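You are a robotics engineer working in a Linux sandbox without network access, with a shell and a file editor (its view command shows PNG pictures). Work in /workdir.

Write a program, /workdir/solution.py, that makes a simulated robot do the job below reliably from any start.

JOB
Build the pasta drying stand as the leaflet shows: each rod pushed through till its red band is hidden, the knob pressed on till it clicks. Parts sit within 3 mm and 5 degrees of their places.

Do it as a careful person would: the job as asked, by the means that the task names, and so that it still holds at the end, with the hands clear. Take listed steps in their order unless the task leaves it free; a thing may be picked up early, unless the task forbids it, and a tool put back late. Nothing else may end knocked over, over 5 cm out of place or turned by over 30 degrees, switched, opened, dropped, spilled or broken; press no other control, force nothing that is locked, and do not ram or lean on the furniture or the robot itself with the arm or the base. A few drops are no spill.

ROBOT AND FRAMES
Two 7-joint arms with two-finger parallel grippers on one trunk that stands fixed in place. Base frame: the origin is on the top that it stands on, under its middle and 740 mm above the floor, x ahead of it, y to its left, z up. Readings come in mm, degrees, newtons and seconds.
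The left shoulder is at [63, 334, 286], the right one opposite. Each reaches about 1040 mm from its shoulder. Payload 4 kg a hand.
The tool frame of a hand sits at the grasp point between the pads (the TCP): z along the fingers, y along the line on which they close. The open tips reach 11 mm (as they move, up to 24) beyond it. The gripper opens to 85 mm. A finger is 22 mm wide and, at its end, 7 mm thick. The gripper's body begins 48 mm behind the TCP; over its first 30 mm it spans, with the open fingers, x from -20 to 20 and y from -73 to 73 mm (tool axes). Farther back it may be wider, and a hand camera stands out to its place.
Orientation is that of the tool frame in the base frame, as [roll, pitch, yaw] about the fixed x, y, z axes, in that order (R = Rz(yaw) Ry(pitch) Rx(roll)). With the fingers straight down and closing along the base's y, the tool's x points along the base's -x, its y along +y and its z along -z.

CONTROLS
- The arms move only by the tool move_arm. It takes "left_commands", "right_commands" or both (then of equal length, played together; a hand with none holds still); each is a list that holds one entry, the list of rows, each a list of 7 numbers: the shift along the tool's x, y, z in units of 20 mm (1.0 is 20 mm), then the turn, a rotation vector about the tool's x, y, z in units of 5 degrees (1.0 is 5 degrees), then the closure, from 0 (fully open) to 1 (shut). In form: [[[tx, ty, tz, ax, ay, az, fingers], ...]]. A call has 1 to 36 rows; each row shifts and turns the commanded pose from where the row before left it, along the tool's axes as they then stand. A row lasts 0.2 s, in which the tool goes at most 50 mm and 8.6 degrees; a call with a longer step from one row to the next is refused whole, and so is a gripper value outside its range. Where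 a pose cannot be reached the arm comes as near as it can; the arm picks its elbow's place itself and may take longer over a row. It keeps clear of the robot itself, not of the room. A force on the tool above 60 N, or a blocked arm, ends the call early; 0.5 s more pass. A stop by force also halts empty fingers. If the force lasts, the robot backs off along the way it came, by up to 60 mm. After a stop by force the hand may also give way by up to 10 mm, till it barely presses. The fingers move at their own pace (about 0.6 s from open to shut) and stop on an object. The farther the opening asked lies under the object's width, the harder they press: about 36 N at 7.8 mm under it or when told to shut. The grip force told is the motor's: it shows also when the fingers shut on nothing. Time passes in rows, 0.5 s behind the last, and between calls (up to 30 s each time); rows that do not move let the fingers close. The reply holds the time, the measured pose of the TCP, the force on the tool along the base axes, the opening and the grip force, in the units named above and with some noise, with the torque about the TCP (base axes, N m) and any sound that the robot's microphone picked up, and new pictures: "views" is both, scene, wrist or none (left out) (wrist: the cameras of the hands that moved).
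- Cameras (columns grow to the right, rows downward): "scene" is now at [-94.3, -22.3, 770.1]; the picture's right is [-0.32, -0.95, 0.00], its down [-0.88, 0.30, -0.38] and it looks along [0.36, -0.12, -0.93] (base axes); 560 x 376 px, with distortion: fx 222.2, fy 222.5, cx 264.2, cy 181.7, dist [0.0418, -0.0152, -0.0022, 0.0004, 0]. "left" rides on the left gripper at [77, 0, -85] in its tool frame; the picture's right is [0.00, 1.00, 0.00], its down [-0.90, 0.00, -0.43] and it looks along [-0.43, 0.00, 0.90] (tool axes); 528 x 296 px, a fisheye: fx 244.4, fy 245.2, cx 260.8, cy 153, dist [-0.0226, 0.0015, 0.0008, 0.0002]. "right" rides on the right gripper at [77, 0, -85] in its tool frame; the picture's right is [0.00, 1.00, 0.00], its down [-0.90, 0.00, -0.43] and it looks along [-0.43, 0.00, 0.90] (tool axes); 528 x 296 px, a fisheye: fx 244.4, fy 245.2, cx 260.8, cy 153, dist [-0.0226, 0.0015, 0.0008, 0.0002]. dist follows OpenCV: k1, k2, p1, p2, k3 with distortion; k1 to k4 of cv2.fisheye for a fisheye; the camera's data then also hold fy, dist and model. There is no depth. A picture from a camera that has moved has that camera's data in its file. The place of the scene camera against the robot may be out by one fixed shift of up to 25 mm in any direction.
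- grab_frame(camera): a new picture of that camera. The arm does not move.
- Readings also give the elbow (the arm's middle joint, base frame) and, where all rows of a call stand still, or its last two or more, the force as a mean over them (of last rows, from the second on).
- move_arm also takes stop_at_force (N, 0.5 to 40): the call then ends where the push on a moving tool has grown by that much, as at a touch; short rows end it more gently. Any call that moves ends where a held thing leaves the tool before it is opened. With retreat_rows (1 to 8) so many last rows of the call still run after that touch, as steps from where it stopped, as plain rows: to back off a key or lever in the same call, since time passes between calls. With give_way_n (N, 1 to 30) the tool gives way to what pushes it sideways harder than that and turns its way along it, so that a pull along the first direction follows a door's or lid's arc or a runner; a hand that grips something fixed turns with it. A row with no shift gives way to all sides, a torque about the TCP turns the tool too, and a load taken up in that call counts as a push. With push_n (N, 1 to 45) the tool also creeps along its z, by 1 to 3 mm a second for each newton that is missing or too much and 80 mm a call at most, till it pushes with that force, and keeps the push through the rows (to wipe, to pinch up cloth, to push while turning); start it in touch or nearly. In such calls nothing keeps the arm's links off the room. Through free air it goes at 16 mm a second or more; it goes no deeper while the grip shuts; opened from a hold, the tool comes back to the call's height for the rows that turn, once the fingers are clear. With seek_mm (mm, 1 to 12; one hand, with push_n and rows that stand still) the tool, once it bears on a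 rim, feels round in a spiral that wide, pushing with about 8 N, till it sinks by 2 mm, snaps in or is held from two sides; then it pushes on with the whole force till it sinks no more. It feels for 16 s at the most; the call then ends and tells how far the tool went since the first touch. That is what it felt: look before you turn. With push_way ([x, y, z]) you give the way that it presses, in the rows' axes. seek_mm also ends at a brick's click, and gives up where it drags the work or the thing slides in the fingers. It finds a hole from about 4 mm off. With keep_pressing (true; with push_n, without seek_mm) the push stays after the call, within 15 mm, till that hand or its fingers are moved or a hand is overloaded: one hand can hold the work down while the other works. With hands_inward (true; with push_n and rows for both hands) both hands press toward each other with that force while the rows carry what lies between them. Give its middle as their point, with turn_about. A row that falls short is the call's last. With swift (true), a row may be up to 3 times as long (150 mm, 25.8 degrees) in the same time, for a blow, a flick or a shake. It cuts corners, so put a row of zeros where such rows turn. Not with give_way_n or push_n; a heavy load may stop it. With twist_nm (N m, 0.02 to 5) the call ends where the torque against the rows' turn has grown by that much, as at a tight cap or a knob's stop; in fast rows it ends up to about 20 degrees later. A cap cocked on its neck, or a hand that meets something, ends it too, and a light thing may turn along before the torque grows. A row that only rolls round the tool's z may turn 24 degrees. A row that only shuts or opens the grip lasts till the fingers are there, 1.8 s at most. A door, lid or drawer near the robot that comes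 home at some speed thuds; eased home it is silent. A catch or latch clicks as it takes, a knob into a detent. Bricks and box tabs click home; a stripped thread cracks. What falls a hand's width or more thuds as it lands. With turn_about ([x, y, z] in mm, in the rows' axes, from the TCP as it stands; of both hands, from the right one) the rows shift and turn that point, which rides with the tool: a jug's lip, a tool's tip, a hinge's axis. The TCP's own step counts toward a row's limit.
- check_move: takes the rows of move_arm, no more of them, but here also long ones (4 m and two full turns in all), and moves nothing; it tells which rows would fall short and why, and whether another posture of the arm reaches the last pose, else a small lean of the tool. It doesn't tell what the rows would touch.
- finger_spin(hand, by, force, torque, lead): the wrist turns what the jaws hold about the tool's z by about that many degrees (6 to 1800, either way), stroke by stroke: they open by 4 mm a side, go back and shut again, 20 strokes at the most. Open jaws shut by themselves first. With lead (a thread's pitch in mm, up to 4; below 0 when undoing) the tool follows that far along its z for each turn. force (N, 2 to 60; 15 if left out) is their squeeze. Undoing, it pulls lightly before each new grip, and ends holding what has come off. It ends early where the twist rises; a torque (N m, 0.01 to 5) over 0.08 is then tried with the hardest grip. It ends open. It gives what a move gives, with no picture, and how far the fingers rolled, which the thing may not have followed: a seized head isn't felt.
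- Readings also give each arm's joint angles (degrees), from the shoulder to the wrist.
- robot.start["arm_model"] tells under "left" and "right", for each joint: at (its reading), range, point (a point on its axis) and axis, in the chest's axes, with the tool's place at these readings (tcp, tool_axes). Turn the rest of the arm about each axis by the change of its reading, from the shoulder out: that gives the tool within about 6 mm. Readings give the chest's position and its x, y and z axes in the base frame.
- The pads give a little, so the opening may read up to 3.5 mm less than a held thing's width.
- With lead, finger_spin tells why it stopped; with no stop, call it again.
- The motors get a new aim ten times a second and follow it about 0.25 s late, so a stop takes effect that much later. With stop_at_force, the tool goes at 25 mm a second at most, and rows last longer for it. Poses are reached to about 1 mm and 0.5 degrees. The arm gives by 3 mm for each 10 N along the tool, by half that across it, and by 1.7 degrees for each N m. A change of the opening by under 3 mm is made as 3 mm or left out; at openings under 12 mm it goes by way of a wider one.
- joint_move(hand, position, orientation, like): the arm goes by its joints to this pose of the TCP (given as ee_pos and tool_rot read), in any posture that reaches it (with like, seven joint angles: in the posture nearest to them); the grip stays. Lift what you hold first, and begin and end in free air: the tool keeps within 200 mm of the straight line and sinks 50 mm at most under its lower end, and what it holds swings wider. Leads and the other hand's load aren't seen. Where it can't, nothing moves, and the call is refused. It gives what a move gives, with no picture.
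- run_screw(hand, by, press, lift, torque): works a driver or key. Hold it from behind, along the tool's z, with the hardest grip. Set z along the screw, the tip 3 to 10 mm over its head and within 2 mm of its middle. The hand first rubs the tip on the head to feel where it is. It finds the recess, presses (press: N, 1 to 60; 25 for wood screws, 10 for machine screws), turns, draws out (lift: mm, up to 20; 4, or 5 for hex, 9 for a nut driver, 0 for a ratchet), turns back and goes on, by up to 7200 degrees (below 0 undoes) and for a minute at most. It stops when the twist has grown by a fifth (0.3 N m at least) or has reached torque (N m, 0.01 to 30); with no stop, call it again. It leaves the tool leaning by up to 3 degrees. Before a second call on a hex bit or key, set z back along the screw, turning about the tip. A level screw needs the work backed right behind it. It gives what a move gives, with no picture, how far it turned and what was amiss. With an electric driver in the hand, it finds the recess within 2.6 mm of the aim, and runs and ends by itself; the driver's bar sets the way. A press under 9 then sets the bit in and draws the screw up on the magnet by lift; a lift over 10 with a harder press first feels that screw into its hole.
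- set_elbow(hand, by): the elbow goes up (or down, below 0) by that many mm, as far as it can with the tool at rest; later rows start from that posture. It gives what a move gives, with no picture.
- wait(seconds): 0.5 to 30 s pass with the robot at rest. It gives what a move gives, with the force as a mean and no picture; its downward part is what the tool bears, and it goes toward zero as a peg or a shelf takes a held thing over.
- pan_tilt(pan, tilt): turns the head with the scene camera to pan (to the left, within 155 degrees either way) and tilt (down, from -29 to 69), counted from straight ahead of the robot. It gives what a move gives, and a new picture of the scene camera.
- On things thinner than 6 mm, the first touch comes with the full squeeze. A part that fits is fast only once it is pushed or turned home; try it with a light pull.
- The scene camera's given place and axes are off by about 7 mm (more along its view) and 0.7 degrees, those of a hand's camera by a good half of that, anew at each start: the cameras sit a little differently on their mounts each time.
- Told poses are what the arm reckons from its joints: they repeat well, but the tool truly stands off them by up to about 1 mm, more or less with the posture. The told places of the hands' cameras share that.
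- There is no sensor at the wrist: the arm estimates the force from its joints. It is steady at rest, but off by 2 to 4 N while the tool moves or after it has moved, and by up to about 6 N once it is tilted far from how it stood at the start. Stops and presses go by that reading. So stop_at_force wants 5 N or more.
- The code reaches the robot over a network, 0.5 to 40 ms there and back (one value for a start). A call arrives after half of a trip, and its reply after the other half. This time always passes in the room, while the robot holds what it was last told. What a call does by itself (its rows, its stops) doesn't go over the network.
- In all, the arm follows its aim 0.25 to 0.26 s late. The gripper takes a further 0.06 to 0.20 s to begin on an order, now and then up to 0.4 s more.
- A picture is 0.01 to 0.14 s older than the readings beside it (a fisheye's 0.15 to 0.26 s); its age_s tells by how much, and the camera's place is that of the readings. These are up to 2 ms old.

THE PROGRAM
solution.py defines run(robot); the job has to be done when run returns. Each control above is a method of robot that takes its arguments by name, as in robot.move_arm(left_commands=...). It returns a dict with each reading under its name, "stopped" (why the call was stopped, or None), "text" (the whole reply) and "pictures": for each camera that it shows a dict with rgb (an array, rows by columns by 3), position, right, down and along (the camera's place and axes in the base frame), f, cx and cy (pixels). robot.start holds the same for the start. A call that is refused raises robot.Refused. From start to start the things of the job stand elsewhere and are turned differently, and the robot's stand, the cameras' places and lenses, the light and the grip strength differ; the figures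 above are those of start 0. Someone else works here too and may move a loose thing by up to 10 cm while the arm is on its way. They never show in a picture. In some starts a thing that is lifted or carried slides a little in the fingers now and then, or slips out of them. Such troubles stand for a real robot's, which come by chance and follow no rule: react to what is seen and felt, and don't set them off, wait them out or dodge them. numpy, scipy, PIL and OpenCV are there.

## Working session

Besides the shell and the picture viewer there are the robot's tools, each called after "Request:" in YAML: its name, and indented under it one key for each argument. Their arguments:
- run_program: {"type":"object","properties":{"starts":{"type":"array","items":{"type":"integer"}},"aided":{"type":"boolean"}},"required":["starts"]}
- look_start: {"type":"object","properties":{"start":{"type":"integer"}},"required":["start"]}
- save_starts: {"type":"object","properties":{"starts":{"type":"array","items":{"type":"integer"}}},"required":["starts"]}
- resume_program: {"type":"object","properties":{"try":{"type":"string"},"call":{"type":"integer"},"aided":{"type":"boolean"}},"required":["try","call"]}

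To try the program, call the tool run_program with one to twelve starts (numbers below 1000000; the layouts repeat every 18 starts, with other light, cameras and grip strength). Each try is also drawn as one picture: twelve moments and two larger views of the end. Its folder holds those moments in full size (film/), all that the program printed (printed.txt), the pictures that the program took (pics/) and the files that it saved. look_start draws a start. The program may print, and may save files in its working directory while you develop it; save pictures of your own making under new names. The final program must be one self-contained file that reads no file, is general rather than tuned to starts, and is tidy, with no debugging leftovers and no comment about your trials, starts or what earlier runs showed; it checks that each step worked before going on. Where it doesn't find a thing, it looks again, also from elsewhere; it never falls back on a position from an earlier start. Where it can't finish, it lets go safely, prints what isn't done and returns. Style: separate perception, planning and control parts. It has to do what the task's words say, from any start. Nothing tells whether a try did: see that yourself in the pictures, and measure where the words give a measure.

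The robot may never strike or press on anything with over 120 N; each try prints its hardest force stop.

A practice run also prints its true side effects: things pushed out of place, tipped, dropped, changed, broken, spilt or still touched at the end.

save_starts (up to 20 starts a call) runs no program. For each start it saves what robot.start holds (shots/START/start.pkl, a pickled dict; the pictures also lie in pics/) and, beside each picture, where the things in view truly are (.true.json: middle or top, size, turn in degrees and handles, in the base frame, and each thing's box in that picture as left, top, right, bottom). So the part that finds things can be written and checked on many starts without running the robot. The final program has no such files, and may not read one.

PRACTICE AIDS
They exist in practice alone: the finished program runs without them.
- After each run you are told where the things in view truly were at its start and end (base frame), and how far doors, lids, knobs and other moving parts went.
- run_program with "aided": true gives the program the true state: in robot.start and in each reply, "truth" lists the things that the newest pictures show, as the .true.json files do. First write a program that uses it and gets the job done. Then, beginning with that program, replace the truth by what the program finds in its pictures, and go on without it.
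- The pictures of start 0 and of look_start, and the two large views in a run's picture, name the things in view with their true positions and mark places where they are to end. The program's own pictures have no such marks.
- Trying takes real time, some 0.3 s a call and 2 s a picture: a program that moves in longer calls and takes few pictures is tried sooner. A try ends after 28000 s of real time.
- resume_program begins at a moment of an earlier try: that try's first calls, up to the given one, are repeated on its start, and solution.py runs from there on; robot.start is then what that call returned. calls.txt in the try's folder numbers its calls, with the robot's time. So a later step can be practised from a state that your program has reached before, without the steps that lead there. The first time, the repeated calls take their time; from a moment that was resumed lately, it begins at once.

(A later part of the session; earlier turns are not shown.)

```bash
cd /workdir && cat src/a_head.py src/b_parts.py src/c1_view.py
```

```text
"""Builds the pasta drying stand with two arms.

The order is the leaflet's: lower foot bar, upper foot bar, post, the nine rods
from the bottom up, knob.  Lengths are in mm and angles in degrees; a pose is a
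4x4 matrix in the base frame.

Parts of this file:
  geometry    poses, and the shapes of the kit's parts
  perception  finding parts in pictures and fitting their outlines
  planning    kinematics, clearances, paths, grips and places
  control     moving the arms, and the steps of the job with their checks
"""
import copy
import itertools

import cv2
import numpy as np
from scipy import linalg, ndimage
from scipy.sparse import csgraph
from scipy.spatial.transform import Rotation


class Trouble(Exception):
    """A step did not work as planned."""


# =============================================================================
# Geometry
# =============================================================================

X, Y, Z = np.eye(3)


def unit(v):
    v = np.asarray(v, float)
    return v / (np.linalg.norm(v, axis=-1, keepdims=True) + 1e-12)


def heading(azimuth):
    """The level direction at this azimuth."""
    return np.array([np.cos(np.radians(azimuth)), np.sin(np.radians(azimuth)), 0.0])


def azimuth_of(v):
    return float(np.degrees(np.arctan2(v[1], v[0])))


def wrap(angle, period=360.0):
    return (angle + period / 2) % period - period / 2


def rotation(vector):
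    return Rotation.from_rotvec(np.radians(vector)).as_matrix()


def rotation_vector(matrix):
    return np.degrees(Rotation.from_matrix(matrix).as_rotvec())


def pose(position=(0, 0, 0), axes=None):
    result = np.eye(4)
    result[:3, 3] = position
    if axes is not None:
        result[:3, :3] = axes
    return result


def frame(position, z, x):
    """The pose with this z axis whose x axis is nearest to the given one."""
    z = unit(z)
    x = unit(x - z * np.dot(x, z))
    return pose(position, np.column_stack([x, np.cross(z, x), z]))


def inverse(T):
    return pose(-T[:3, :3].T @ T[:3, 3], T[:3, :3].T)


def apply(T, points):
    return np.asarray(points, float) @ T[:3, :3].T + T[:3, 3]


def shifted(T, offset):
    return pose(offset) @ T


def turned(T, vector, about):
    """The pose turned by a rotation vector (base axes) about a point."""
    return pose(about, rotation(vector)) @ pose(-np.asarray(about, float)) @ T


def separation(A, B):
    """Distance and angle between two poses."""
    return (float(np.linalg.norm(A[:3, 3] - B[:3, 3])),
            float(np.linalg.norm(rotation_vector(A[:3, :3].T @ B[:3, :3]))))


def between(A, B, share):
    turn = rotation_vector(B[:3, :3] @ A[:3, :3].T)
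    return pose(A[:3, 3] + share * (B[:3, 3] - A[:3, 3]), rotation(share * turn) @ A[:3, :3])


def segment_distances(points, starts, ends):
    """Distance of each point (rows) from each segment (columns)."""
    run = ends - starts
    offset = points[..., None, :] - starts
    share = np.clip((offset * run).sum(-1) / ((run * run).sum(-1) + 1e-9), 0, 1)
    return np.linalg.norm(offset - share[..., None] * run, axis=-1)



# =============================================================================
# Geometry: the parts of the kit
# =============================================================================
# An outline is an array with a row for each sample of a visible edge: its place,
# the edge's direction, the way out of the part, and the kind of edge.

KINDS = RIM, TIP, HOLLOW, BAND, BROWN = range(5)


def edge_rows(points, tangents, outward, kind):
    points = np.reshape(points, (-1, 3))
    return np.column_stack([points, np.broadcast_to(tangents, points.shape),
                            np.broadcast_to(outward, points.shape), np.full(len(points), kind)])


def straight_edge(start, end, outward, kind=RIM, spacing=6.0):
    start, run = np.array(start, float), np.subtract(end, start)
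    count = max(2, int(np.linalg.norm(run) / spacing))
    shares = (np.arange(count) + 0.7) / (count + 0.4)
    return edge_rows(start + shares[:, None] * run, unit(run), outward, kind)


def ring(count, phase=0.0):
    """Unit vectors round the z axis."""
    angles = np.radians(phase + np.arange(count) * 360 / count)
    return np.column_stack([np.cos(angles), np.sin(angles), np.zeros(count)])


def prism_outline(profile, half_width, eye, kind=RIM, spacing=6.0):
    """Silhouette of a profile (x, z, counter-clockwise) that is drawn out along y."""
    corners = np.insert(np.array(profile, float), 1, 0, axis=1)
    ends = np.roll(corners, -1, axis=0)
    normals = unit(np.cross(Y, ends - corners))
    facing = ((eye - corners) * normals).sum(1) > 0
    edges = []
    for i, (start, end) in enumerate(zip(corners, ends)):
        for side in (-Y, Y):
            if (eye @ side > half_width) != facing[i]:
                edges.append(straight_edge(start + half_width * side, end + half_width * side,
                                           normals[i] + side, kind, spacing))
        if facing[i] != facing[i - 1] and np.cross(normals[i - 1], normals[i])[1] < 0:
            edges.append(straight_edge(start - half_width * Y, start + half_width * Y,
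                                       normals[i] + normals[i - 1], kind, spacing / 1.5))
    return edges


def cylinder_outline(radius, low, high, eye, kind=RIM, spacing=6.0):
    spread = np.degrees(np.arccos(radius / max(np.hypot(*eye[:2]), radius)))
    sides = [heading(azimuth_of(eye) + way * spread) for way in (-1, 1)]
    return [straight_edge(radius * side + low * Z, radius * side + high * Z, side, kind, spacing)
            for side in sides]


def face_outline(radius, height, way, eye, kind=RIM):
    """The silhouette's share of a cylinder's end face, which looks along way * z."""
    radial = np.array([heading(azimuth_of(eye) + turn) for turn in range(-55, 56, 11)])
    if way * (eye[2] - height) > 0:
        radial = -radial
    return edge_rows(radius * radial + height * Z, np.cross(Z, radial), radial + way * Z, kind)


def ball_outline(radius, centre, eye, count, kind=RIM):
    line = eye - centre
    share = min(radius / np.linalg.norm(line), 1.0)
    axes = frame(centre, line, Z + 0.01 * X)[:3, :3]
    radial = ring(count) @ axes.T
    points = centre + radius * (share * axes[:, 2] + np.sqrt(1 - share ** 2) * radial)
    return edge_rows(points, np.cross(axes[:, 2], radial), radial, kind)


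class Part:
    """A part and its pose: in the base frame, or in the tool frame of the hand that holds it."""

    name = "part"
    middle = np.zeros(3)
    width = 0.0                 # between the fingers
    capsules = ()               # rows of start, end and radius that cover it

    def __init__(self, place):
        self.pose = place
        self.carrier = None     # the side of that hand
        self.rating = 0.0       # how well its outline fitted when it was found

    @property
    def centre(self):
        return apply(self.pose, self.middle)

    @property
    def lifted(self):
        """Whether it is off the table, where it may be in shade and before any background."""
        return bool(self.carrier) or self.centre[2] > 60

    def capsules_at(self, place):
        own = np.array(self.capsules, float)
        return np.column_stack([apply(place, own[:, :3]), apply(place, own[:, 3:6]), own[:, 6]])


class Bar(Part):
    """A foot bar: origin under its middle, x along it."""

    LENGTH, WIDTH, HEIGHT = 260.0, 50.0, 30.0
    middle, width = 15.0 * Z, WIDTH
    capsules = [(-117, y, 15, 117, y, 15, 16) for y in (-10.5, 10.5)]

    def outline(self, eye):
        edges = prism_outline(self.profile, self.WIDTH / 2, eye)
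        height, half = self.mortise
        if eye[2] > height:
            for across, along in ((X, Y), (-X, Y), (Y, X), (-Y, X)):
                centre, run = half * across + height * Z, 0.8 * half * along
                edges.append(straight_edge(centre - run, centre + run, -across, HOLLOW, 2.0))
        return np.vstack(edges)


class LowerBar(Bar):
    name = "lower foot bar"
    profile = [(-130, 0), (130, 0), (130, 20.3), (109.5, 30), (26, 30), (26, 15), (-26, 15),
               (-26, 30), (-109.5, 30), (-130, 20.3)]
    mortise = 15.0, np.array([12.3, 7.3, 0])


class UpperBar(Bar):
    name = "upper foot bar"
    profile = [(-130, 0), (-26, 0), (-26, 15), (26, 15), (26, 0), (130, 0), (130, 20.3),
               (109.5, 30), (-109.5, 30), (-130, 20.3)]
    mortise = 30.0, np.array([7.3, 12.3, 0])


class Feet(LowerBar):
    """Both foot bars, crossed; the origin and axes are the lower one's."""

    def outline(self, eye):
        arms = []
        for axes in (np.eye(3), rotation(90 * Z)):
            rows = np.vstack(prism_outline(self.profile, self.WIDTH / 2, eye @ axes))
            rows = rows[np.abs(rows[:, 0]) > 50]
            arms.append(np.hstack([rows[:, i:i + 3] @ axes.T for i in (0, 3, 6)] + [rows[:, 9:]]))
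        return np.vstack(arms)


class Post(Part):
    """The post: origin in its shoulder, z up it, x along the tenon's long side."""

    name = "post"
    RADIUS, LENGTH, TENON, PIN, BORE = 19.0, 300.0, 28.0, 15.0, 6.25
    middle, width = 143.5 * Z, 2 * RADIUS
    capsules = [(0, 0, 12, 0, 0, 288, 20), (0, 0, -17, 0, 0, 0, 13), (0, 0, 300, 0, 0, 310, 6)]
    holes = [frame((121.3 + 20 * i) * Z, heading(20 * i), Z) for i in range(9)]
    filled = 0                  # so many holes, from the bottom, have a rod in them

    def outline(self, eye):
        top = self.LENGTH
        edges = cylinder_outline(self.RADIUS, 3, top - 5, eye, spacing=5.0)
        edges += [face_outline(self.RADIUS, 0, -1, eye)]
        edges += cylinder_outline(5.0, top + 2, top + 10, eye, spacing=2.0)
        tenon = [(-11.2, -self.TENON), (11.2, -self.TENON), (12, -20), (12, -2), (-12, -2), (-12, -20)]
        tenon = np.vstack(prism_outline(tenon, 7.0, eye, TIP, 3.0))
        tenon[:, 1] *= np.interp(tenon[:, 2], [-self.TENON, -20], [0.88, 1])
        edges.append(tenon[tenon[:, 2] < -3])
        around = ring(14)
        for hole, way in itertools.product(self.holes[self.filled:], (-1, 1)):
            axis, centre = way * hole[:3, 2], hole[:3, 3]
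            if unit(eye - centre - self.RADIUS * axis) @ axis > 0.5:
                side = np.cross(Z, axis)
                radial = around[:, :1] * side + around[:, 1:2] * Z
                along = around[:, :1] * Z - around[:, 1:2] * side
                depth = np.sqrt(self.RADIUS ** 2 - (self.BORE * around[:, :1]) ** 2)
                along = along + axis * self.BORE * around[:, :1] * around[:, 1:2] / depth
                edges.append(edge_rows(centre + self.BORE * radial + depth * axis, along,
                                       -radial, HOLLOW))
        return np.vstack(edges)


class Rod(Part):
    """A drying rod: origin in its middle, z along it."""

    name = "rod"
    RADIUS, HALF, BAND = 6.0, 150.0, 18.8
    width = 2 * RADIUS
    capsules = [(0, 0, -144, 0, 0, 144, 6)]

    def outline(self, eye):
        edges = []
        front = np.array([heading(azimuth_of(eye) + turn) for turn in range(-36, 37, 18)])
        for way in (-1, 1):
            edges += cylinder_outline(self.RADIUS, way * 22, way * 143, eye)
            edges.append(edge_rows(self.RADIUS * front + way * self.BAND * Z, np.cross(Z, front),
                                   -way * Z, BAND))
            end_on = abs(unit(eye - way * self.HALF * Z)[2]) > 0.82
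            radius, height = (self.RADIUS, self.HALF - 3.5) if end_on else (3.6, self.HALF)
            edges.append(face_outline(radius, way * height, way, eye, TIP)[2:-2])
        return np.vstack(edges)


class Knob(Part):
    """The knob: origin in the middle of its ball, z from the socket to the top."""

    name = "knob"
    RADIUS, NECK, DEPTH = 17.0, 12.5, 25.0
    width = 2 * RADIUS
    capsules = [(0, 0, 0, 0, 0, 0, 17), (0, 0, -15, 0, 0, -15, 14)]

    def outline(self, eye):
        ball = ball_outline(self.RADIUS, np.zeros(3), eye, 36, BROWN)
        neck = np.vstack([*cylinder_outline(self.NECK, -self.DEPTH, -12, eye, BROWN, 2.0),
                          face_outline(self.NECK, -self.DEPTH, -1, eye, BROWN)])
        stem = np.linspace(-self.DEPTH + 4, -10, 4)[:, None] * Z

        def sight_gaps(rows, centres):
            rays = unit(rows[:, None, :3] - eye)
            return np.linalg.norm(np.cross(centres - eye, rays), axis=-1).min(1)

        return np.vstack([ball[sight_gaps(ball, stem) > self.NECK + 1.5],
                          neck[sight_gaps(neck, np.zeros((1, 3))) > self.RADIUS + 0.7]])


# =============================================================================
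# Perception: pictures
# =============================================================================

FAR = 5000.0


class Camera:
    """What has been learnt about a hand's camera."""

    UNKNOWN = np.diag(np.array([4.0, 4.0, 7.0, 0.4, 0.4, 0.4]) ** -2)

    def __init__(self, side):
        self.side = side
        self.mount = np.eye(4)              # where it truly sits, from its told place
        self.certainty = self.UNKNOWN
        self.tint = np.array([-0.17, -0.27])    # the table's log(R/G) and log(B/G)


def ramp(value, zero, one):
    return np.clip((value - zero) / (one - zero), 0, 1)


class View:
    """A picture from a hand's fisheye camera.

    tools holds both hands' poses at that time, and screens are spheres that cover the robot.
    """

    def __init__(self, picture, camera, tools, screens):
        self.rgb = np.asarray(picture["rgb"], np.float32)
        self.camera, self.tools = camera, tools
        self.told = frame(picture["position"], picture["along"], np.array(picture["right"]))
        self.focal = np.array([picture["f"], picture["fy"]])
        self.centre = np.array([picture["cx"], picture["cy"]])
        self.lens = np.r_[1.0, picture["dist"][:4]]
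        self.depth = self.free_depth(screens)
        self.clear = np.float32(self.depth == FAR)
        self.table, self.wood, self.warm, self.brown, self.red = self.materials()

    @property
    def pose(self):
        return self.told @ self.camera.mount

    @property
    def eye(self):
        return self.pose[:3, 3]

    def pixels(self, local):
        """Pixels of points that are given in the camera's frame."""
        off_axis = np.hypot(local[..., 0], local[..., 1]) + 1e-9
        angle = np.arctan2(off_axis, local[..., 2])
        bent = angle * np.polynomial.polynomial.polyval(np.minimum(angle, 1.6) ** 2, self.lens)
        return local[..., :2] * (bent / off_axis)[..., None] * self.focal + self.centre

    def project(self, points):
        return self.pixels(apply(inverse(self.pose), points))

    def sample(self, image, pixels, how=cv2.INTER_LINEAR):
        """Values of an image of the picture's size at an array of pixels; 0 outside it."""
        grid = np.reshape(pixels, (-1, pixels.shape[-2], 2)).astype(np.float32)
        values = cv2.remap(image, grid, None, how)
        return values.reshape(pixels.shape[:-1] + image.shape[2:])

    def free_depth(self, screens):
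        """For each pixel, how far the camera sees before the robot is in the way."""
        rows, columns = np.indices(self.rgb.shape[:2])
        off_centre = np.hypot(columns - self.centre[0], rows - self.centre[1])
        depth = np.full(self.rgb.shape[:2], FAR, np.float32)
        centres = apply(inverse(self.pose), screens[:, :3])
        distances = np.linalg.norm(centres, axis=1)
        for i in np.argsort(screens[:, 3] - distances):
            if distances[i] > screens[i, 3] + 12 and centres[i, 2] > 0:
                rim = ball_outline(screens[i, 3], centres[i], np.zeros(3), 14)[:, :3]
                cv2.fillPoly(depth, [self.pixels(rim).round().astype(np.int32)],
                             distances[i] - screens[i, 3])
        depth[off_centre > 1.03 * self.focal[0]] = 0
        depth[:3], depth[-3:], depth[:, :3], depth[:, -3:] = 0, 0, 0, 0
        return depth

    def materials(self):
        """How much each pixel looks like the table, lit pale wood, any wood, brown wood and red paint."""
        logs = np.log(self.rgb + 4)
        hues = logs[..., [0, 2]] - logs[..., [1]]
        bright = self.rgb[..., 1]
        green = (hues[..., 0] < self.camera.tint[0] + 0.09) & (hues[..., 1] < -0.12) & (bright > 55)
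        if green.mean() > 0.12:
            self.camera.tint = np.median(hues[green], axis=0)
        r, b = np.moveaxis(hues - self.camera.tint, -1, 0).astype(np.float32)
        blown = ramp(bright, 235, 250)
        table = ramp(r, 0.14, 0.07) * ramp(b, 0.2, 0.12) * ramp(bright, 14, 24) * (1 - blown)
        wood = (np.maximum(ramp(r, 0.08, 0.16), blown) * ramp(r + 0.5 * b, 0.46, 0.38)
                * ramp(self.rgb[..., 0], 60, 100))
        warm = np.maximum(ramp(r, 0.08, 0.16) * ramp(r + 1.5 * b, 0.62, 0.45) * ramp(self.rgb[..., 0], 25, 45),
                          wood)
        brown = (ramp(r, 0.36, 0.46) * ramp(r, 0.95, 0.8) * ramp(b, 0.06, -0.02)
                 * ramp(bright, 175, 145))
        red = ramp(r + 2 * np.minimum(b, 0.1), 0.55, 0.75) * ramp(self.rgb[..., 0], 50, 80)
        return [np.float32(image) for image in (table, wood, warm, brown, red)]
```

```bash
cd /workdir && cat src/c2_fit.py
```

```text
# =============================================================================
# Perception: fitting outlines
# =============================================================================

# How far a pose may be from its first guess, as shifts (mm) and turns (degrees).
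FIXED = np.full(6, 1e-3)
FLAT = np.array([10, 10, 0.1, 0.05, 0.05, 6])
LYING = np.array([10, 10, 4, 2.5, 2.5, 6])
LOOSE = np.array([10, 10, 10, 8, 8, 8])
GRIPPED = np.array([4, 0.7, 4, 0.7, 4, 0.7])            # tool axes
ARM_ERROR = np.array([0.5, 0.5, 0.5, 0.1, 0.1, 0.1])

# For each kind of edge, the mix of red, green and blue that drops on the way out.
EDGE_MIX = np.array([[0.8, 0.2, 0], [0.8, 0.2, 0], [0.6, 0.4, 0], [0, 1, 0], [1.6, -1.6, 0]])
CONTRAST = np.array([[0.25, 0.25, 0.25], [1.2, -1.2, 0], [0.4, 0.4, -0.8]]).T     # of any edge


def nudge(change, pivot=np.zeros(3)):
    """The small motion with this shift and this turn about the pivot."""
    return shifted(turned(np.eye(4), change[3:6], pivot), change[:3])


def hidden(points, capsules):
    """Which points a camera at the origin cannot see behind these capsules."""
    result = np.zeros(len(points), bool)
    for capsule in capsules:
        start, run, radius = capsule[:3], capsule[3:6] - capsule[:3], capsule[6]
        rays = unit(points)
        across = run - (rays @ run)[:, None] * rays
        share = np.clip(-(across @ start) / ((across * across).sum(1) + 1e-9), 0, 1)
        nearest = start + share[:, None] * run
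        depth = (nearest * rays).sum(1)
        gap = np.linalg.norm(nearest - depth[:, None] * rays, axis=1)
        entry = depth - np.sqrt(np.maximum(radius ** 2 - gap ** 2, 0))
        result |= (gap < radius + 0.5) & (depth > 0) & (entry < np.linalg.norm(points, axis=1) - 3)
    return result


class Match:
    """A part's outline in one view, and the edges found near it."""

    def __init__(self, view, part, local_pose, reach, blinds):
        """The part's pose and the capsules that may hide it are in the camera's frame."""
        self.view, self.part = view, part
        rows = part.outline(inverse(local_pose)[:3, 3])
        local = apply(local_pose, rows[:, :3])
        pixels = view.pixels(local)
        shown = view.sample(view.depth, pixels, cv2.INTER_NEAREST) > np.linalg.norm(local, axis=1)
        shown &= ~hidden(local, blinds)
        rows, local, pixels = rows[shown], local[shown], pixels[shown]
        self.points, self.kinds = rows[:, :3], rows[:, 9].astype(int)
        along = unit(view.pixels(local + 0.1 * rows[:, 3:6] @ local_pose[:3, :3].T) - pixels)
        outward = view.pixels(local + 0.1 * rows[:, 6:9] @ local_pose[:3, :3].T) - pixels
        normals = along[:, ::-1] * [1, -1]
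        self.normals = normals * np.sign((normals * outward).sum(1))[:, None]
        self.edges, self.found = pixels, np.zeros(len(rows), bool)
        if len(rows):
            self.search(pixels, along, np.linalg.norm(local, axis=1), reach)

    def search(self, pixels, along, distances, reach):
        """Looks across the outline for edges, up to reach mm to either side."""
        view, step = self.view, 0.4
        radii = np.clip(reach * view.focal[0] / distances, 1.8, 22)
        count = int(radii.max() / step) + 6
        offsets = np.arange(-count, count + 1) * step
        lines = pixels[:, None] + offsets[:, None] * self.normals[:, None]
        colours = sum(view.sample(view.rgb, lines + k * along[:, None]) for k in (-0.8, 0, 0.8)) / 3
        slopes = -ndimage.gaussian_filter1d(colours, 0.55 / step, axis=1, order=1) / step
        drop = np.einsum("nsc,nc->ns", slopes, EDGE_MIX[self.kinds])

        def inside(image):
            return np.roll(view.sample(image, lines), 5, axis=1)

        def outside(image):
            return np.roll(view.sample(image, lines), -5, axis=1)

        kinds, wood, table = self.kinds[:, None], view.wood, outside(view.table)
        if self.part.lifted:
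            kinds, wood = np.where(kinds == BROWN, RIM, kinds), view.warm
            drop = np.where(kinds <= TIP, np.linalg.norm(slopes @ CONTRAST, axis=-1), drop)
        rim = inside(wood) * np.maximum(1 - (0.6 if self.part.lifted else 0.85) * outside(wood), table)
        fitting = (outside(view.depth) > distances[:, None]) * np.choose(kinds, [
            rim, rim, inside(wood) * (1 - 0.5 * table), inside(wood) * outside(view.red), inside(view.brown)])
        peaks = (drop >= np.roll(drop, 1, axis=1)) & (drop > np.roll(drop, -1, axis=1))
        scores = (peaks * (np.abs(offsets) <= radii[:, None]) * fitting * np.minimum(drop, 45)
                  / (1 + (offsets / radii[:, None]) ** 2))
        rows, best = np.arange(len(pixels)), scores.argmax(1).clip(1, 2 * count - 1)
        before, top, after = (drop[rows, best + k] for k in (-1, 0, 1))
        fine = np.clip(0.5 * (before - after) / np.minimum(before - 2 * top + after, -1e-6), -1, 1)
        self.edges = pixels + (offsets[best] + step * fine)[:, None] * self.normals
        self.found = scores[rows, best] > 4.5

    def misses(self, local_pose):
        """How many pixels each sample lies outside its edge, its place, and the gradient there."""
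        local = apply(local_pose, self.points)
        reach = [(self.view.pixels(local + shift) * self.normals).sum(1)
                 for shift in (0, 0.01 * X, 0.01 * Y, 0.01 * Z)]
        gradient = (np.array(reach[1:]) - reach[0]).T / 0.01
        return reach[0] - (self.edges * self.normals).sum(1), local, gradient


class Fit:
    """Moves parts until their outlines lie on the edges in some views.

    slack tells for each part how uncertain its pose is.  The arm's error in each view and
    the cameras' mounts are estimated along with them.  With calibrate above 0 the mounts are
    kept, and later fits take their variance to be so many times what was found here.
    among are the parts that may hide others.
    """

    def __init__(self, slack, views, reach=6.0, calibrate=0, among=()):
        self.parts, self.views = list(slack), list(views)
        self.cameras = list(dict.fromkeys(view.camera for view in self.views))
        blocks = [np.diag(np.asarray(slack[part], float) ** -2) for part in self.parts]
        blocks += [np.diag(np.r_[ARM_ERROR, 0.2] ** -2) for _ in self.views]
        blocks += [camera.certainty for camera in self.cameras]
        ends = np.cumsum([len(block) for block in blocks])
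        self.slots = {owner: slice(end - len(block), end) for owner, end, block
                      in zip(self.parts + self.views + self.cameras, ends, blocks)}
        self.prior = linalg.block_diag(*blocks)
        self.change = np.zeros(ends[-1])
        for radius in np.geomspace(reach, 0.6, 4 if reach < 8 else 7):
            self.matches = [Match(view, part, self.local_pose(view, part), radius,
                                  self.blinds(view, [other for other in among if other is not part]))
                            for view, part in itertools.product(self.views, self.parts)]
            self.settle(radius)
        self.support = {part: self.agreement(part) for part in self.parts}
        self.covariance = np.linalg.inv(self.information)
        for part in self.parts:
            part.pose = self.moved(part)
        if calibrate:
            for camera in self.cameras:
                slot = self.slots[camera]
                camera.mount = camera.mount @ nudge(self.change[slot])
                camera.certainty = np.linalg.inv(calibrate * self.covariance[slot, slot])

    def pivot(self, part):
        return np.zeros(3) if part.carrier else part.centre

    def moved(self, part):
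        return nudge(self.change[self.slots[part]], self.pivot(part)) @ part.pose

    def base_in_camera(self, view, part):
        """The frame that the part's pose is given in, as the camera sees it."""
        camera = view.pose @ nudge(self.change[self.slots[view.camera]])
        if part.carrier != view.camera.side:
            camera = camera @ nudge(self.change[self.slots[view]])
        return inverse(camera) @ view.tools[part.carrier] if part.carrier else inverse(camera)

    def local_pose(self, view, part):
        return self.base_in_camera(view, part) @ self.moved(part)

    def blinds(self, view, parts):
        """The capsules of these parts in a camera's frame."""
        return [capsule for part in parts for capsule in part.capsules_at(
            self.local_pose(view, part) if part in self.slots else self.base_in_camera(view, part) @ part.pose)]

    def linearise(self, match):
        """The misses of a match's edges and their derivatives."""
        view, part = match.view, match.part
        misses, local, gradient = (a[match.found] for a in match.misses(self.local_pose(view, part)))
        base = self.base_in_camera(view, part)
        lever = local - apply(base, self.pivot(part) + self.change[self.slots[part]][:3])
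        by_camera = -np.hstack([gradient, np.radians(np.cross(local, gradient))])
        J = np.zeros((len(misses), len(self.change)))
        J[:, self.slots[part]] = np.hstack([gradient @ base[:3, :3],
                                            np.radians(np.cross(lever, gradient)) @ base[:3, :3]])
        J[:, self.slots[view.camera]] = by_camera
        J[:, self.slots[view]] = np.column_stack([by_camera * (part.carrier != view.camera.side),
                                                  np.ones(len(misses))])
        return misses + self.change[self.slots[view]][6], J

    def settle(self, radius):
        misses, J = (np.concatenate(a) for a in zip(*map(self.linearise, self.matches)))
        step = np.zeros(len(self.change))
        for scale in np.geomspace(1 + 1.5 * radius, 0.25 + 0.3 * radius, 8):
            weights = 4 / (1 + ((misses + J @ step) / scale) ** 2) ** 1.5
            self.information = J.T @ (J * weights[:, None]) + self.prior
            step = -np.linalg.solve(self.information,
                                    J.T @ (weights * misses) + self.prior @ self.change)
        self.change += step

    def agreement(self, part):
        """For each kind of edge, how many samples are in view and how many lie on an edge."""
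        counts = np.zeros((len(KINDS), 2))
        for match in self.matches:
            if match.part is part:
                good = np.abs(self.linearise(match)[0]) < 0.9
                counts[:, 0] += np.bincount(match.kinds, minlength=len(KINDS))
                counts[:, 1] += np.bincount(match.kinds[match.found][good], minlength=len(KINDS))
        return counts

    def share(self, part, *kinds):
        """The share of a part's visible outline that lies on edges; low if little is visible."""
        shown, good = self.support[part][list(kinds) or slice(None)].sum(0)
        return good / (shown + 3)

    def doubt(self, part):
        """Standard deviations of a part's shifts and turns."""
        return np.sqrt(np.diag(self.covariance)[self.slots[part]])


def try_pivots(part, views, angles):
    """Turns a carried part about the line on which the fingers close, to where it fits best."""
    def score(guess):
        local = [inverse(view.pose) @ view.tools[part.carrier] @ guess for view in views]
        return sum(Match(view, part, place, 2.0, ()).found.sum() for view, place in zip(views, local))

    guesses = [turned(part.pose, angle * Y, 10 * Z) for angle in angles]
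    scores = ndimage.gaussian_filter1d(np.array([score(guess) for guess in guesses], float), 0.7)
    best = np.argmax(scores * (1 - 0.008 * np.abs(angles)))
    part.pose = guesses[best]
    debug("pivot", angles[best], scores[best])


def band_showing(view, seat, outward, blinds):
    """Where red shows on the half of a rod that points outward from its seat in the post.

    Gives the distance of the red's far end from the post, 0 if there is none, or None if
    the rod cannot be seen next to the post.
    """
    reaches = np.arange(Post.RADIUS + 0.25, Rod.HALF - 4, 0.5)
    axis = seat + reaches[:, None] * outward
    front = unit(view.eye - seat - outward * ((view.eye - seat) @ outward))
    reds, woods = [], []
    for roll in (-35, 0, 35):
        points = axis + Rod.RADIUS * rotation(roll * outward) @ front
        local = apply(inverse(view.pose), points)
        pixels = view.pixels(local)
        shown = view.sample(view.depth, pixels, cv2.INTER_NEAREST) > np.linalg.norm(local, axis=1)
        shown &= ~hidden(local, blinds)
        reds.append(shown * view.sample(view.red, pixels))
        woods.append(shown * view.sample(view.warm, pixels))
    red, wood = np.median(reds, axis=0), np.median(woods, axis=0)
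    if np.mean(np.maximum(red, wood)[:24]) < 0.6:
        return None
    painted = ndimage.uniform_filter1d(red, 3) > 0.5
    return float(reaches[painted].max() + 0.25 - Post.RADIUS) if painted.any() else 0.0
```

```bash
cd /workdir && cat src/c3_find.py
```

```text
# =============================================================================
# Perception: finding things on the table
# =============================================================================

BASES = [(62, y, 0, 62, y, 0, 52) for y in (-333, 333)] + [(-10, 0, 0, 20, 0, 0, 60)]


class Raster:
    """A grid of cells over the table and its surroundings."""

    CELL = 3.0
    ORIGIN = np.array([-240.0, -990.0])
    SHAPE = (300, 610)
    places = ORIGIN + CELL * np.moveaxis(np.indices(SHAPE), 0, -1)

    @classmethod
    def at(cls, image, points):
        cells = np.moveaxis((np.asarray(points)[..., :2] - cls.ORIGIN) / cls.CELL, -1, 0)
        values = ndimage.map_coordinates(image, cells.reshape(2, -1), order=1, mode="nearest")
        return values.reshape(cells.shape[1:])

    @classmethod
    def distance(cls, mask):
        """How far each cell is from the mask."""
        if not mask.any():
            return np.full(cls.SHAPE, 1e3, np.float32)
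        return cls.CELL * cv2.distanceTransform(np.uint8(~mask), cv2.DIST_L2, 5)

    @classmethod
    def grown(cls, mask, by):
        return cls.distance(mask) <= by if by > 0 else cls.distance(~mask) > -by

    @classmethod
    def under(cls, capsules, margin=0.0):
        """The cells under these capsules."""
        mask = np.zeros(cls.SHAPE, np.uint8)
        for capsule in np.reshape(capsules, (-1, 7)):
            ends = [np.round((capsule[i:i + 2] - cls.ORIGIN) / cls.CELL)[::-1].astype(int)
                    for i in (0, 3)]
            cv2.line(mask, *ends, 1, max(1, round(2 * (capsule[6] + margin) / cls.CELL)))
        return mask > 0


def from_above(view, height):
    """Pixels of the raster's cells at this height, and how well the view shows each."""
    points = np.insert(Raster.places, 2, height, axis=-1)
    pixels, rays = view.project(points), view.eye - points
    steepness = rays[..., 2] / np.linalg.norm(rays, axis=-1)
    return pixels, view.sample(view.clear, pixels) * (steepness > 0.42) * steepness ** 8


def mosaic(views, material, height):
    """A material's map at this height, from the steepest views; and which cells were seen."""
    total, weight = np.zeros((2, *Raster.SHAPE))
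    for view in views:
        pixels, quality = from_above(view, height)
        total += quality * view.sample(getattr(view, material), pixels)
        weight += quality
    return np.float32(total / (weight + 1e-9)), weight > 0


class Ground:
    """The table: where it is, what is bare, and where something bulky stands."""

    def __init__(self, views=()):
        self.to_upright = Raster.distance(Raster.places[..., 0] < 80)
        self.to_fixture = np.zeros(Raster.SHAPE, np.float32)
        if views:
            self.find_table(views)

    def find_table(self, views):
        self.bare = np.zeros(Raster.SHAPE, bool)
        for view in views:
            pixels, quality = from_above(view, 4.0)
            self.bare |= (quality > 0) & (view.sample(view.table, pixels) > 0.6)
        wide = Raster.grown(Raster.grown(self.bare, -8), 8)
        labels, _ = ndimage.label(Raster.grown(wide, 30))
        wide &= labels == np.bincount(labels[wide]).argmax()
        hull = cv2.convexHull(np.argwhere(wide)[:, ::-1].astype(np.int32))
        self.top = cv2.fillConvexPoly(np.zeros(Raster.SHAPE, np.uint8), hull, 1) > 0
        self.bulky = Raster.grown(Raster.grown(~self.bare, -75), 75)
        self.area = self.top & ~self.bulky
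        front = Raster.places[self.top][:, 0].max()
        upright = self.bulky & (Raster.places[..., 0] < front - 60) & ~Raster.under(BASES, 45)
        self.to_upright = Raster.distance(Raster.grown(Raster.grown(upright, -30), 30))

    def find_fixtures(self, views, parts):
        """Marks the brown rack and cradle, which the parts hide in places."""
        brown = (mosaic(views, "brown", 15.0)[0] > 0.5) & Raster.grown(self.area, -9)
        brown &= ~Raster.under(BASES, 15)
        for part in parts:
            brown &= ~Raster.under(part.capsules_at(part.pose), 1 if isinstance(part, (Rod, Post)) else 9)
        brown = ndimage.binary_opening(brown, np.ones((2, 2)))
        labels, count = ndimage.label(Raster.grown(brown, 24))
        fixtures = np.zeros(Raster.SHAPE, np.uint8)
        for label in range(1, count + 1):
            cells = np.argwhere(brown & (labels == label))
            if len(cells) >= 10:
                cv2.fillConvexPoly(fixtures, cv2.convexHull(np.int32(cells[:, ::-1])), 1)
        self.to_fixture = Raster.distance(fixtures > 0)
        cradle = [part.capsules_at(part.pose)[0] for part in parts if isinstance(part, Post)]
        self.to_border = Raster.distance((fixtures > 0) | ~self.area | Raster.under(BASES)
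                                         | Raster.under(cradle, 8))

    def gaps(self, centres, radii):
        """How far spheres are from the fixtures and from anything upright."""
        return np.minimum(*(np.hypot(Raster.at(beside, centres), np.maximum(centres[..., 2] - top, 0))
                            for beside, top in ((self.to_fixture, 26), (self.to_upright, 285)))) - radii


def template_peaks(image, ground, length, width, count):
    """Centres and azimuths of the places that look most like a strip of this size."""
    half = int((length / 2 + 15) / Raster.CELL)
    offsets = Raster.CELL * (np.moveaxis(np.indices((2 * half + 1,) * 2), 0, -1) - half)
    azimuths = np.arange(0, 180, 3)
    scores = []
    for azimuth in azimuths:
        along, across = (np.abs(offsets @ heading(azimuth + turn)[:2]) for turn in (0, 90))
        body = (along < length / 2 - 3) & (across < width / 2 - 2)
        flank = (along < length / 2) & (np.abs(across - width / 2 - 7) < 4)
        tip = (np.abs(along - length / 2 - 9) < 5) & (across < width / 2)
        kernel = body / body.sum() - 0.5 * flank / flank.sum() - 0.2 * tip / tip.sum()
        scores.append(cv2.filter2D(image, -1, np.float32(kernel), borderType=cv2.BORDER_CONSTANT))
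    best, turns = np.max(scores, axis=0) * ground.area, azimuths[np.argmax(scores, axis=0)]
    for _ in range(count):
        for cell in peaks_of(best, 0.4, 0, 1):
            centre, run = np.r_[Raster.places[cell], 0], heading(turns[cell]) * length / 2
            best[Raster.under([[*centre - run, *centre + run, 28]])] = 0
            yield Raster.places[cell], turns[cell]


def peaks_of(scores, least, spacing, count):
    scores = scores.copy()
    for _ in range(count):
        cell = np.unravel_index(scores.argmax(), scores.shape)
        if scores[cell] < least:
            return
        yield cell
        scores[np.linalg.norm(Raster.places - Raster.places[cell], axis=-1) < spacing] = 0


def looks(views, material, points):
    """A material's mean over sets of points (the last axis but one) in the views that show them."""
    total = weight = 0
    for view in views:
        pixels = view.project(points)
        seen = view.sample(view.clear, pixels) * (200 / np.linalg.norm(points - view.eye, axis=-1)) ** 4
        image = view.rgb[..., 1].copy() if material == "light" else getattr(view, material)
        total, weight = total + (seen * view.sample(image, pixels)).sum(-1), weight + seen.sum(-1)
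    return total / (weight + 1e-6)


def best_views(views, point, count=3):
    """The nearest views that show this point."""
    showing = [view for view in views if view.sample(view.clear, view.project(point[None]))[0] > 0.5
               and view.eye[2] - point[2] > 0.4 * np.linalg.norm(view.eye - point)]
    return sorted(showing, key=lambda view: np.linalg.norm(view.eye - point))[:count]


def best_guess(guesses, slack, views, kinds, least, reach=7.0):
    """The guess whose outline fits best, after its fit, or None."""
    rated = []
    for part in guesses:
        near = best_views(views, part.centre)
        if near:
            fit = Fit({part: slack}, near, reach)
            part.rating = sum(weight * fit.share(part, kind) for kind, weight in kinds.items())
            rated.append(part)
    best = max(rated, key=lambda part: part.rating, default=None)
    return best if best and best.rating > least else None


def find_bars(views, ground):
    wood = mosaic(views, "wood", 24.0)[0] * ground.area
    found = []
    for centre, azimuth in template_peaks(wood, ground, Bar.LENGTH, Bar.WIDTH, 4):
        guesses = [kind(frame([*centre, 0], Z, heading(azimuth))) for kind in (LowerBar, UpperBar)]
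        found.append(best_guess(guesses, FLAT, views, {RIM: 0.5, HOLLOW: 0.5}, 0.45))
    found = sorted(filter(None, found), key=lambda bar: bar.rating)
    return list({type(bar): bar for bar in found}.values())


def rolled_to_holes(post, views):
    """Turns a post about its axis until its holes lie on the dark spots in the views."""
    rolls = np.arange(0, 180, 3)
    darkness = np.zeros(len(rolls))
    mouths = np.array([(hole[:3, 3], way * hole[:3, 2]) for hole in Post.holes for way in (-1, 1)])
    for view in views:
        place = view.tools[post.carrier] @ post.pose if post.carrier else post.pose
        axes = np.array([mouths[:, 1] @ (place[:3, :3] @ rotation(roll * Z)).T for roll in rolls])
        points = apply(place, mouths[:, 0]) + (Post.RADIUS - 1) * axes
        pixels = view.project(points)
        weights = ramp((unit(view.eye - points) * axes).sum(-1), 0.5, 0.9)
        weights *= view.sample(view.clear, pixels)
        light = view.sample(view.rgb, pixels)[..., 1]
        if weights.sum() > 0:
            darkness += (weights * (np.average(light, weights=weights) - light)).sum(1)
    post.pose = post.pose @ pose(axes=rotation(rolls[darkness.argmax()] * Z))
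    return post


def find_post(views, ground):
    wood = mosaic(views, "wood", 27.0)[0] * ground.area
    guesses = []
    for centre, azimuth in template_peaks(wood, ground, 330, 2 * Post.RADIUS, 3):
        for axis in (heading(azimuth), -heading(azimuth)):
            post = Post(frame([*centre, 27] - axis * 138, axis, Z))
            near = best_views(views, post.centre)
            if near:
                Fit({post: LYING}, near, 12.0)
                guesses.append(rolled_to_holes(post, near))
    weights = {RIM: 0.3, HOLLOW: 0.35, TIP: 0.35}
    post = best_guess(guesses, [5, 5, 4, 5, 5, 5], views, weights, 0.4, 6.0)
    return [post] if post else []


def find_rods(views, ground):
    """Each rod is found by its red band, from which its wood runs out both ways."""
    azimuths = np.arange(0, 180, 1.5)
    reaches = np.r_[-140:-24:8, 28:144:8]
    lines = np.array([reaches[:, None] * heading(azimuth) for azimuth in azimuths])
    aside = np.array([12 * heading(azimuth + 90) for azimuth in azimuths])[:, None]
    rods, spots = [], []
    for view in views:
        pixels, quality = from_above(view, 12.0)
        redness = ndimage.gaussian_filter(view.sample(view.red, pixels), 1.5)
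        for cell in peaks_of(redness * (quality > 0.06) * Raster.grown(ground.area, -6), 0.4, 21, 14):
            spots.append((-quality[cell], len(spots), view, np.r_[Raster.places[cell], 12.0]))
    for _, _, view, spot in sorted(spots):
        sight = unit(spot - view.eye)
        if any(np.linalg.norm(np.cross(apply(rod.pose, np.outer((-20, -10, 0, 10, 20), Z)) - spot,
                                       sight), axis=1).min() < 12 for rod in rods):
            continue
        stripe = (looks([view], "wood", spot + lines) - 0.25 * looks([view], "wood", spot + lines + aside)
                  - 0.25 * looks([view], "wood", spot + lines - aside))
        if stripe.max() < 0.4:
            continue
        axis = heading(azimuths[stripe.argmax()])
        along = np.arange(-40, 41, 2.0)
        paint = view.sample(view.red, view.project(spot + along[:, None] * axis)) + 1e-6
        spot = spot + np.average(along, weights=paint) * axis
        guesses = [Rod(frame(spot + sight * (height - 12) / sight[2], axis, Z)) for height in (6, 18)]
        rod = best_guess(guesses, LYING, views, {RIM: 0.8, BAND: 0.2}, 0.33, 5.0)
        rods += [rod] if rod and 2 < rod.centre[2] < 40 else []
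    distinct = []
    for rod in sorted(rods, key=lambda rod: -rod.rating):
        if all(np.linalg.norm((rod.centre - other.centre)[:2]) > 11 for other in distinct):
            distinct.append(rod)
    return distinct


def find_knob(views, ground):
    brown = mosaic(views, "brown", Knob.RADIUS)[0]
    table = mosaic(views, "table", Knob.RADIUS)[0]
    radii = Raster.CELL * np.hypot(*(np.indices((23, 23)) - 11))
    core, halo = np.float32(radii < 15), np.float32(np.abs(radii - 27) < 4)
    scores = (cv2.filter2D(brown, -1, core / core.sum() - 0.7 * halo / halo.sum())
              + 0.2 * cv2.filter2D(table, -1, halo / halo.sum() - core / core.sum()))
    guesses = []
    for cell in peaks_of(scores * Raster.grown(ground.area, -6), 0.35, 30, 4):
        centre = np.r_[Raster.places[cell], Knob.RADIUS]
        guesses += [Knob(frame(centre + 3 * axis, axis, Z)) for axis in ring(8)]
    knob = best_guess(guesses, [5, 5, 0.5, 6, 6, 25], views, {BROWN: 1.0}, 0.5, 5.0)
    return [knob] if knob else []


FINDERS = {LowerBar: find_bars, UpperBar: find_bars, Post: find_post, Rod: find_rods, Knob: find_knob}


def resting_slack(part):
    return FLAT if isinstance(part, Bar) else LYING


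def held_slack(part):
    """How far a carried part may have moved, in the tool's axes."""
    return {Post: [4, 1, 3, 6, 4, 1], Rod: [3, 1.2, 3, 1, 3, 0.5],
            Knob: [2, 0.7, 2, 8, 8, 8]}.get(type(part), GRIPPED)


def recognised(fit, part):
    """Whether enough of a part's outline was found, with the marks that fix it lengthwise."""
    marks = {Rod: (TIP, BAND), Knob: (BROWN,)}.get(type(part), (HOLLOW,))
    hidden_marks = fit.support[part][list(marks), 0].sum() < 5
    return fit.share(part) > 0.4 and (hidden_marks or fit.share(part, *marks) > 0.28)


def find_parts(views, ground, kinds=FINDERS):
    finders = dict.fromkeys(FINDERS[kind] for kind in kinds)
    return [part for finder in finders for part in finder(views, ground) if type(part) in kinds]


def calibrate(views):
    """Finds the cameras' mounts from overlapping views of the parts."""
    for reach in (14.0, 7.0, 4.0):
        kinds = [kind for kind in FINDERS if reach < 10 or kind is not Rod]
        parts = find_parts(views, Ground(views), kinds)
        for view in views:
            view.camera.certainty = Camera.UNKNOWN
        if parts:
            Fit({part: resting_slack(part) for part in parts}, views, reach, calibrate=6)
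```

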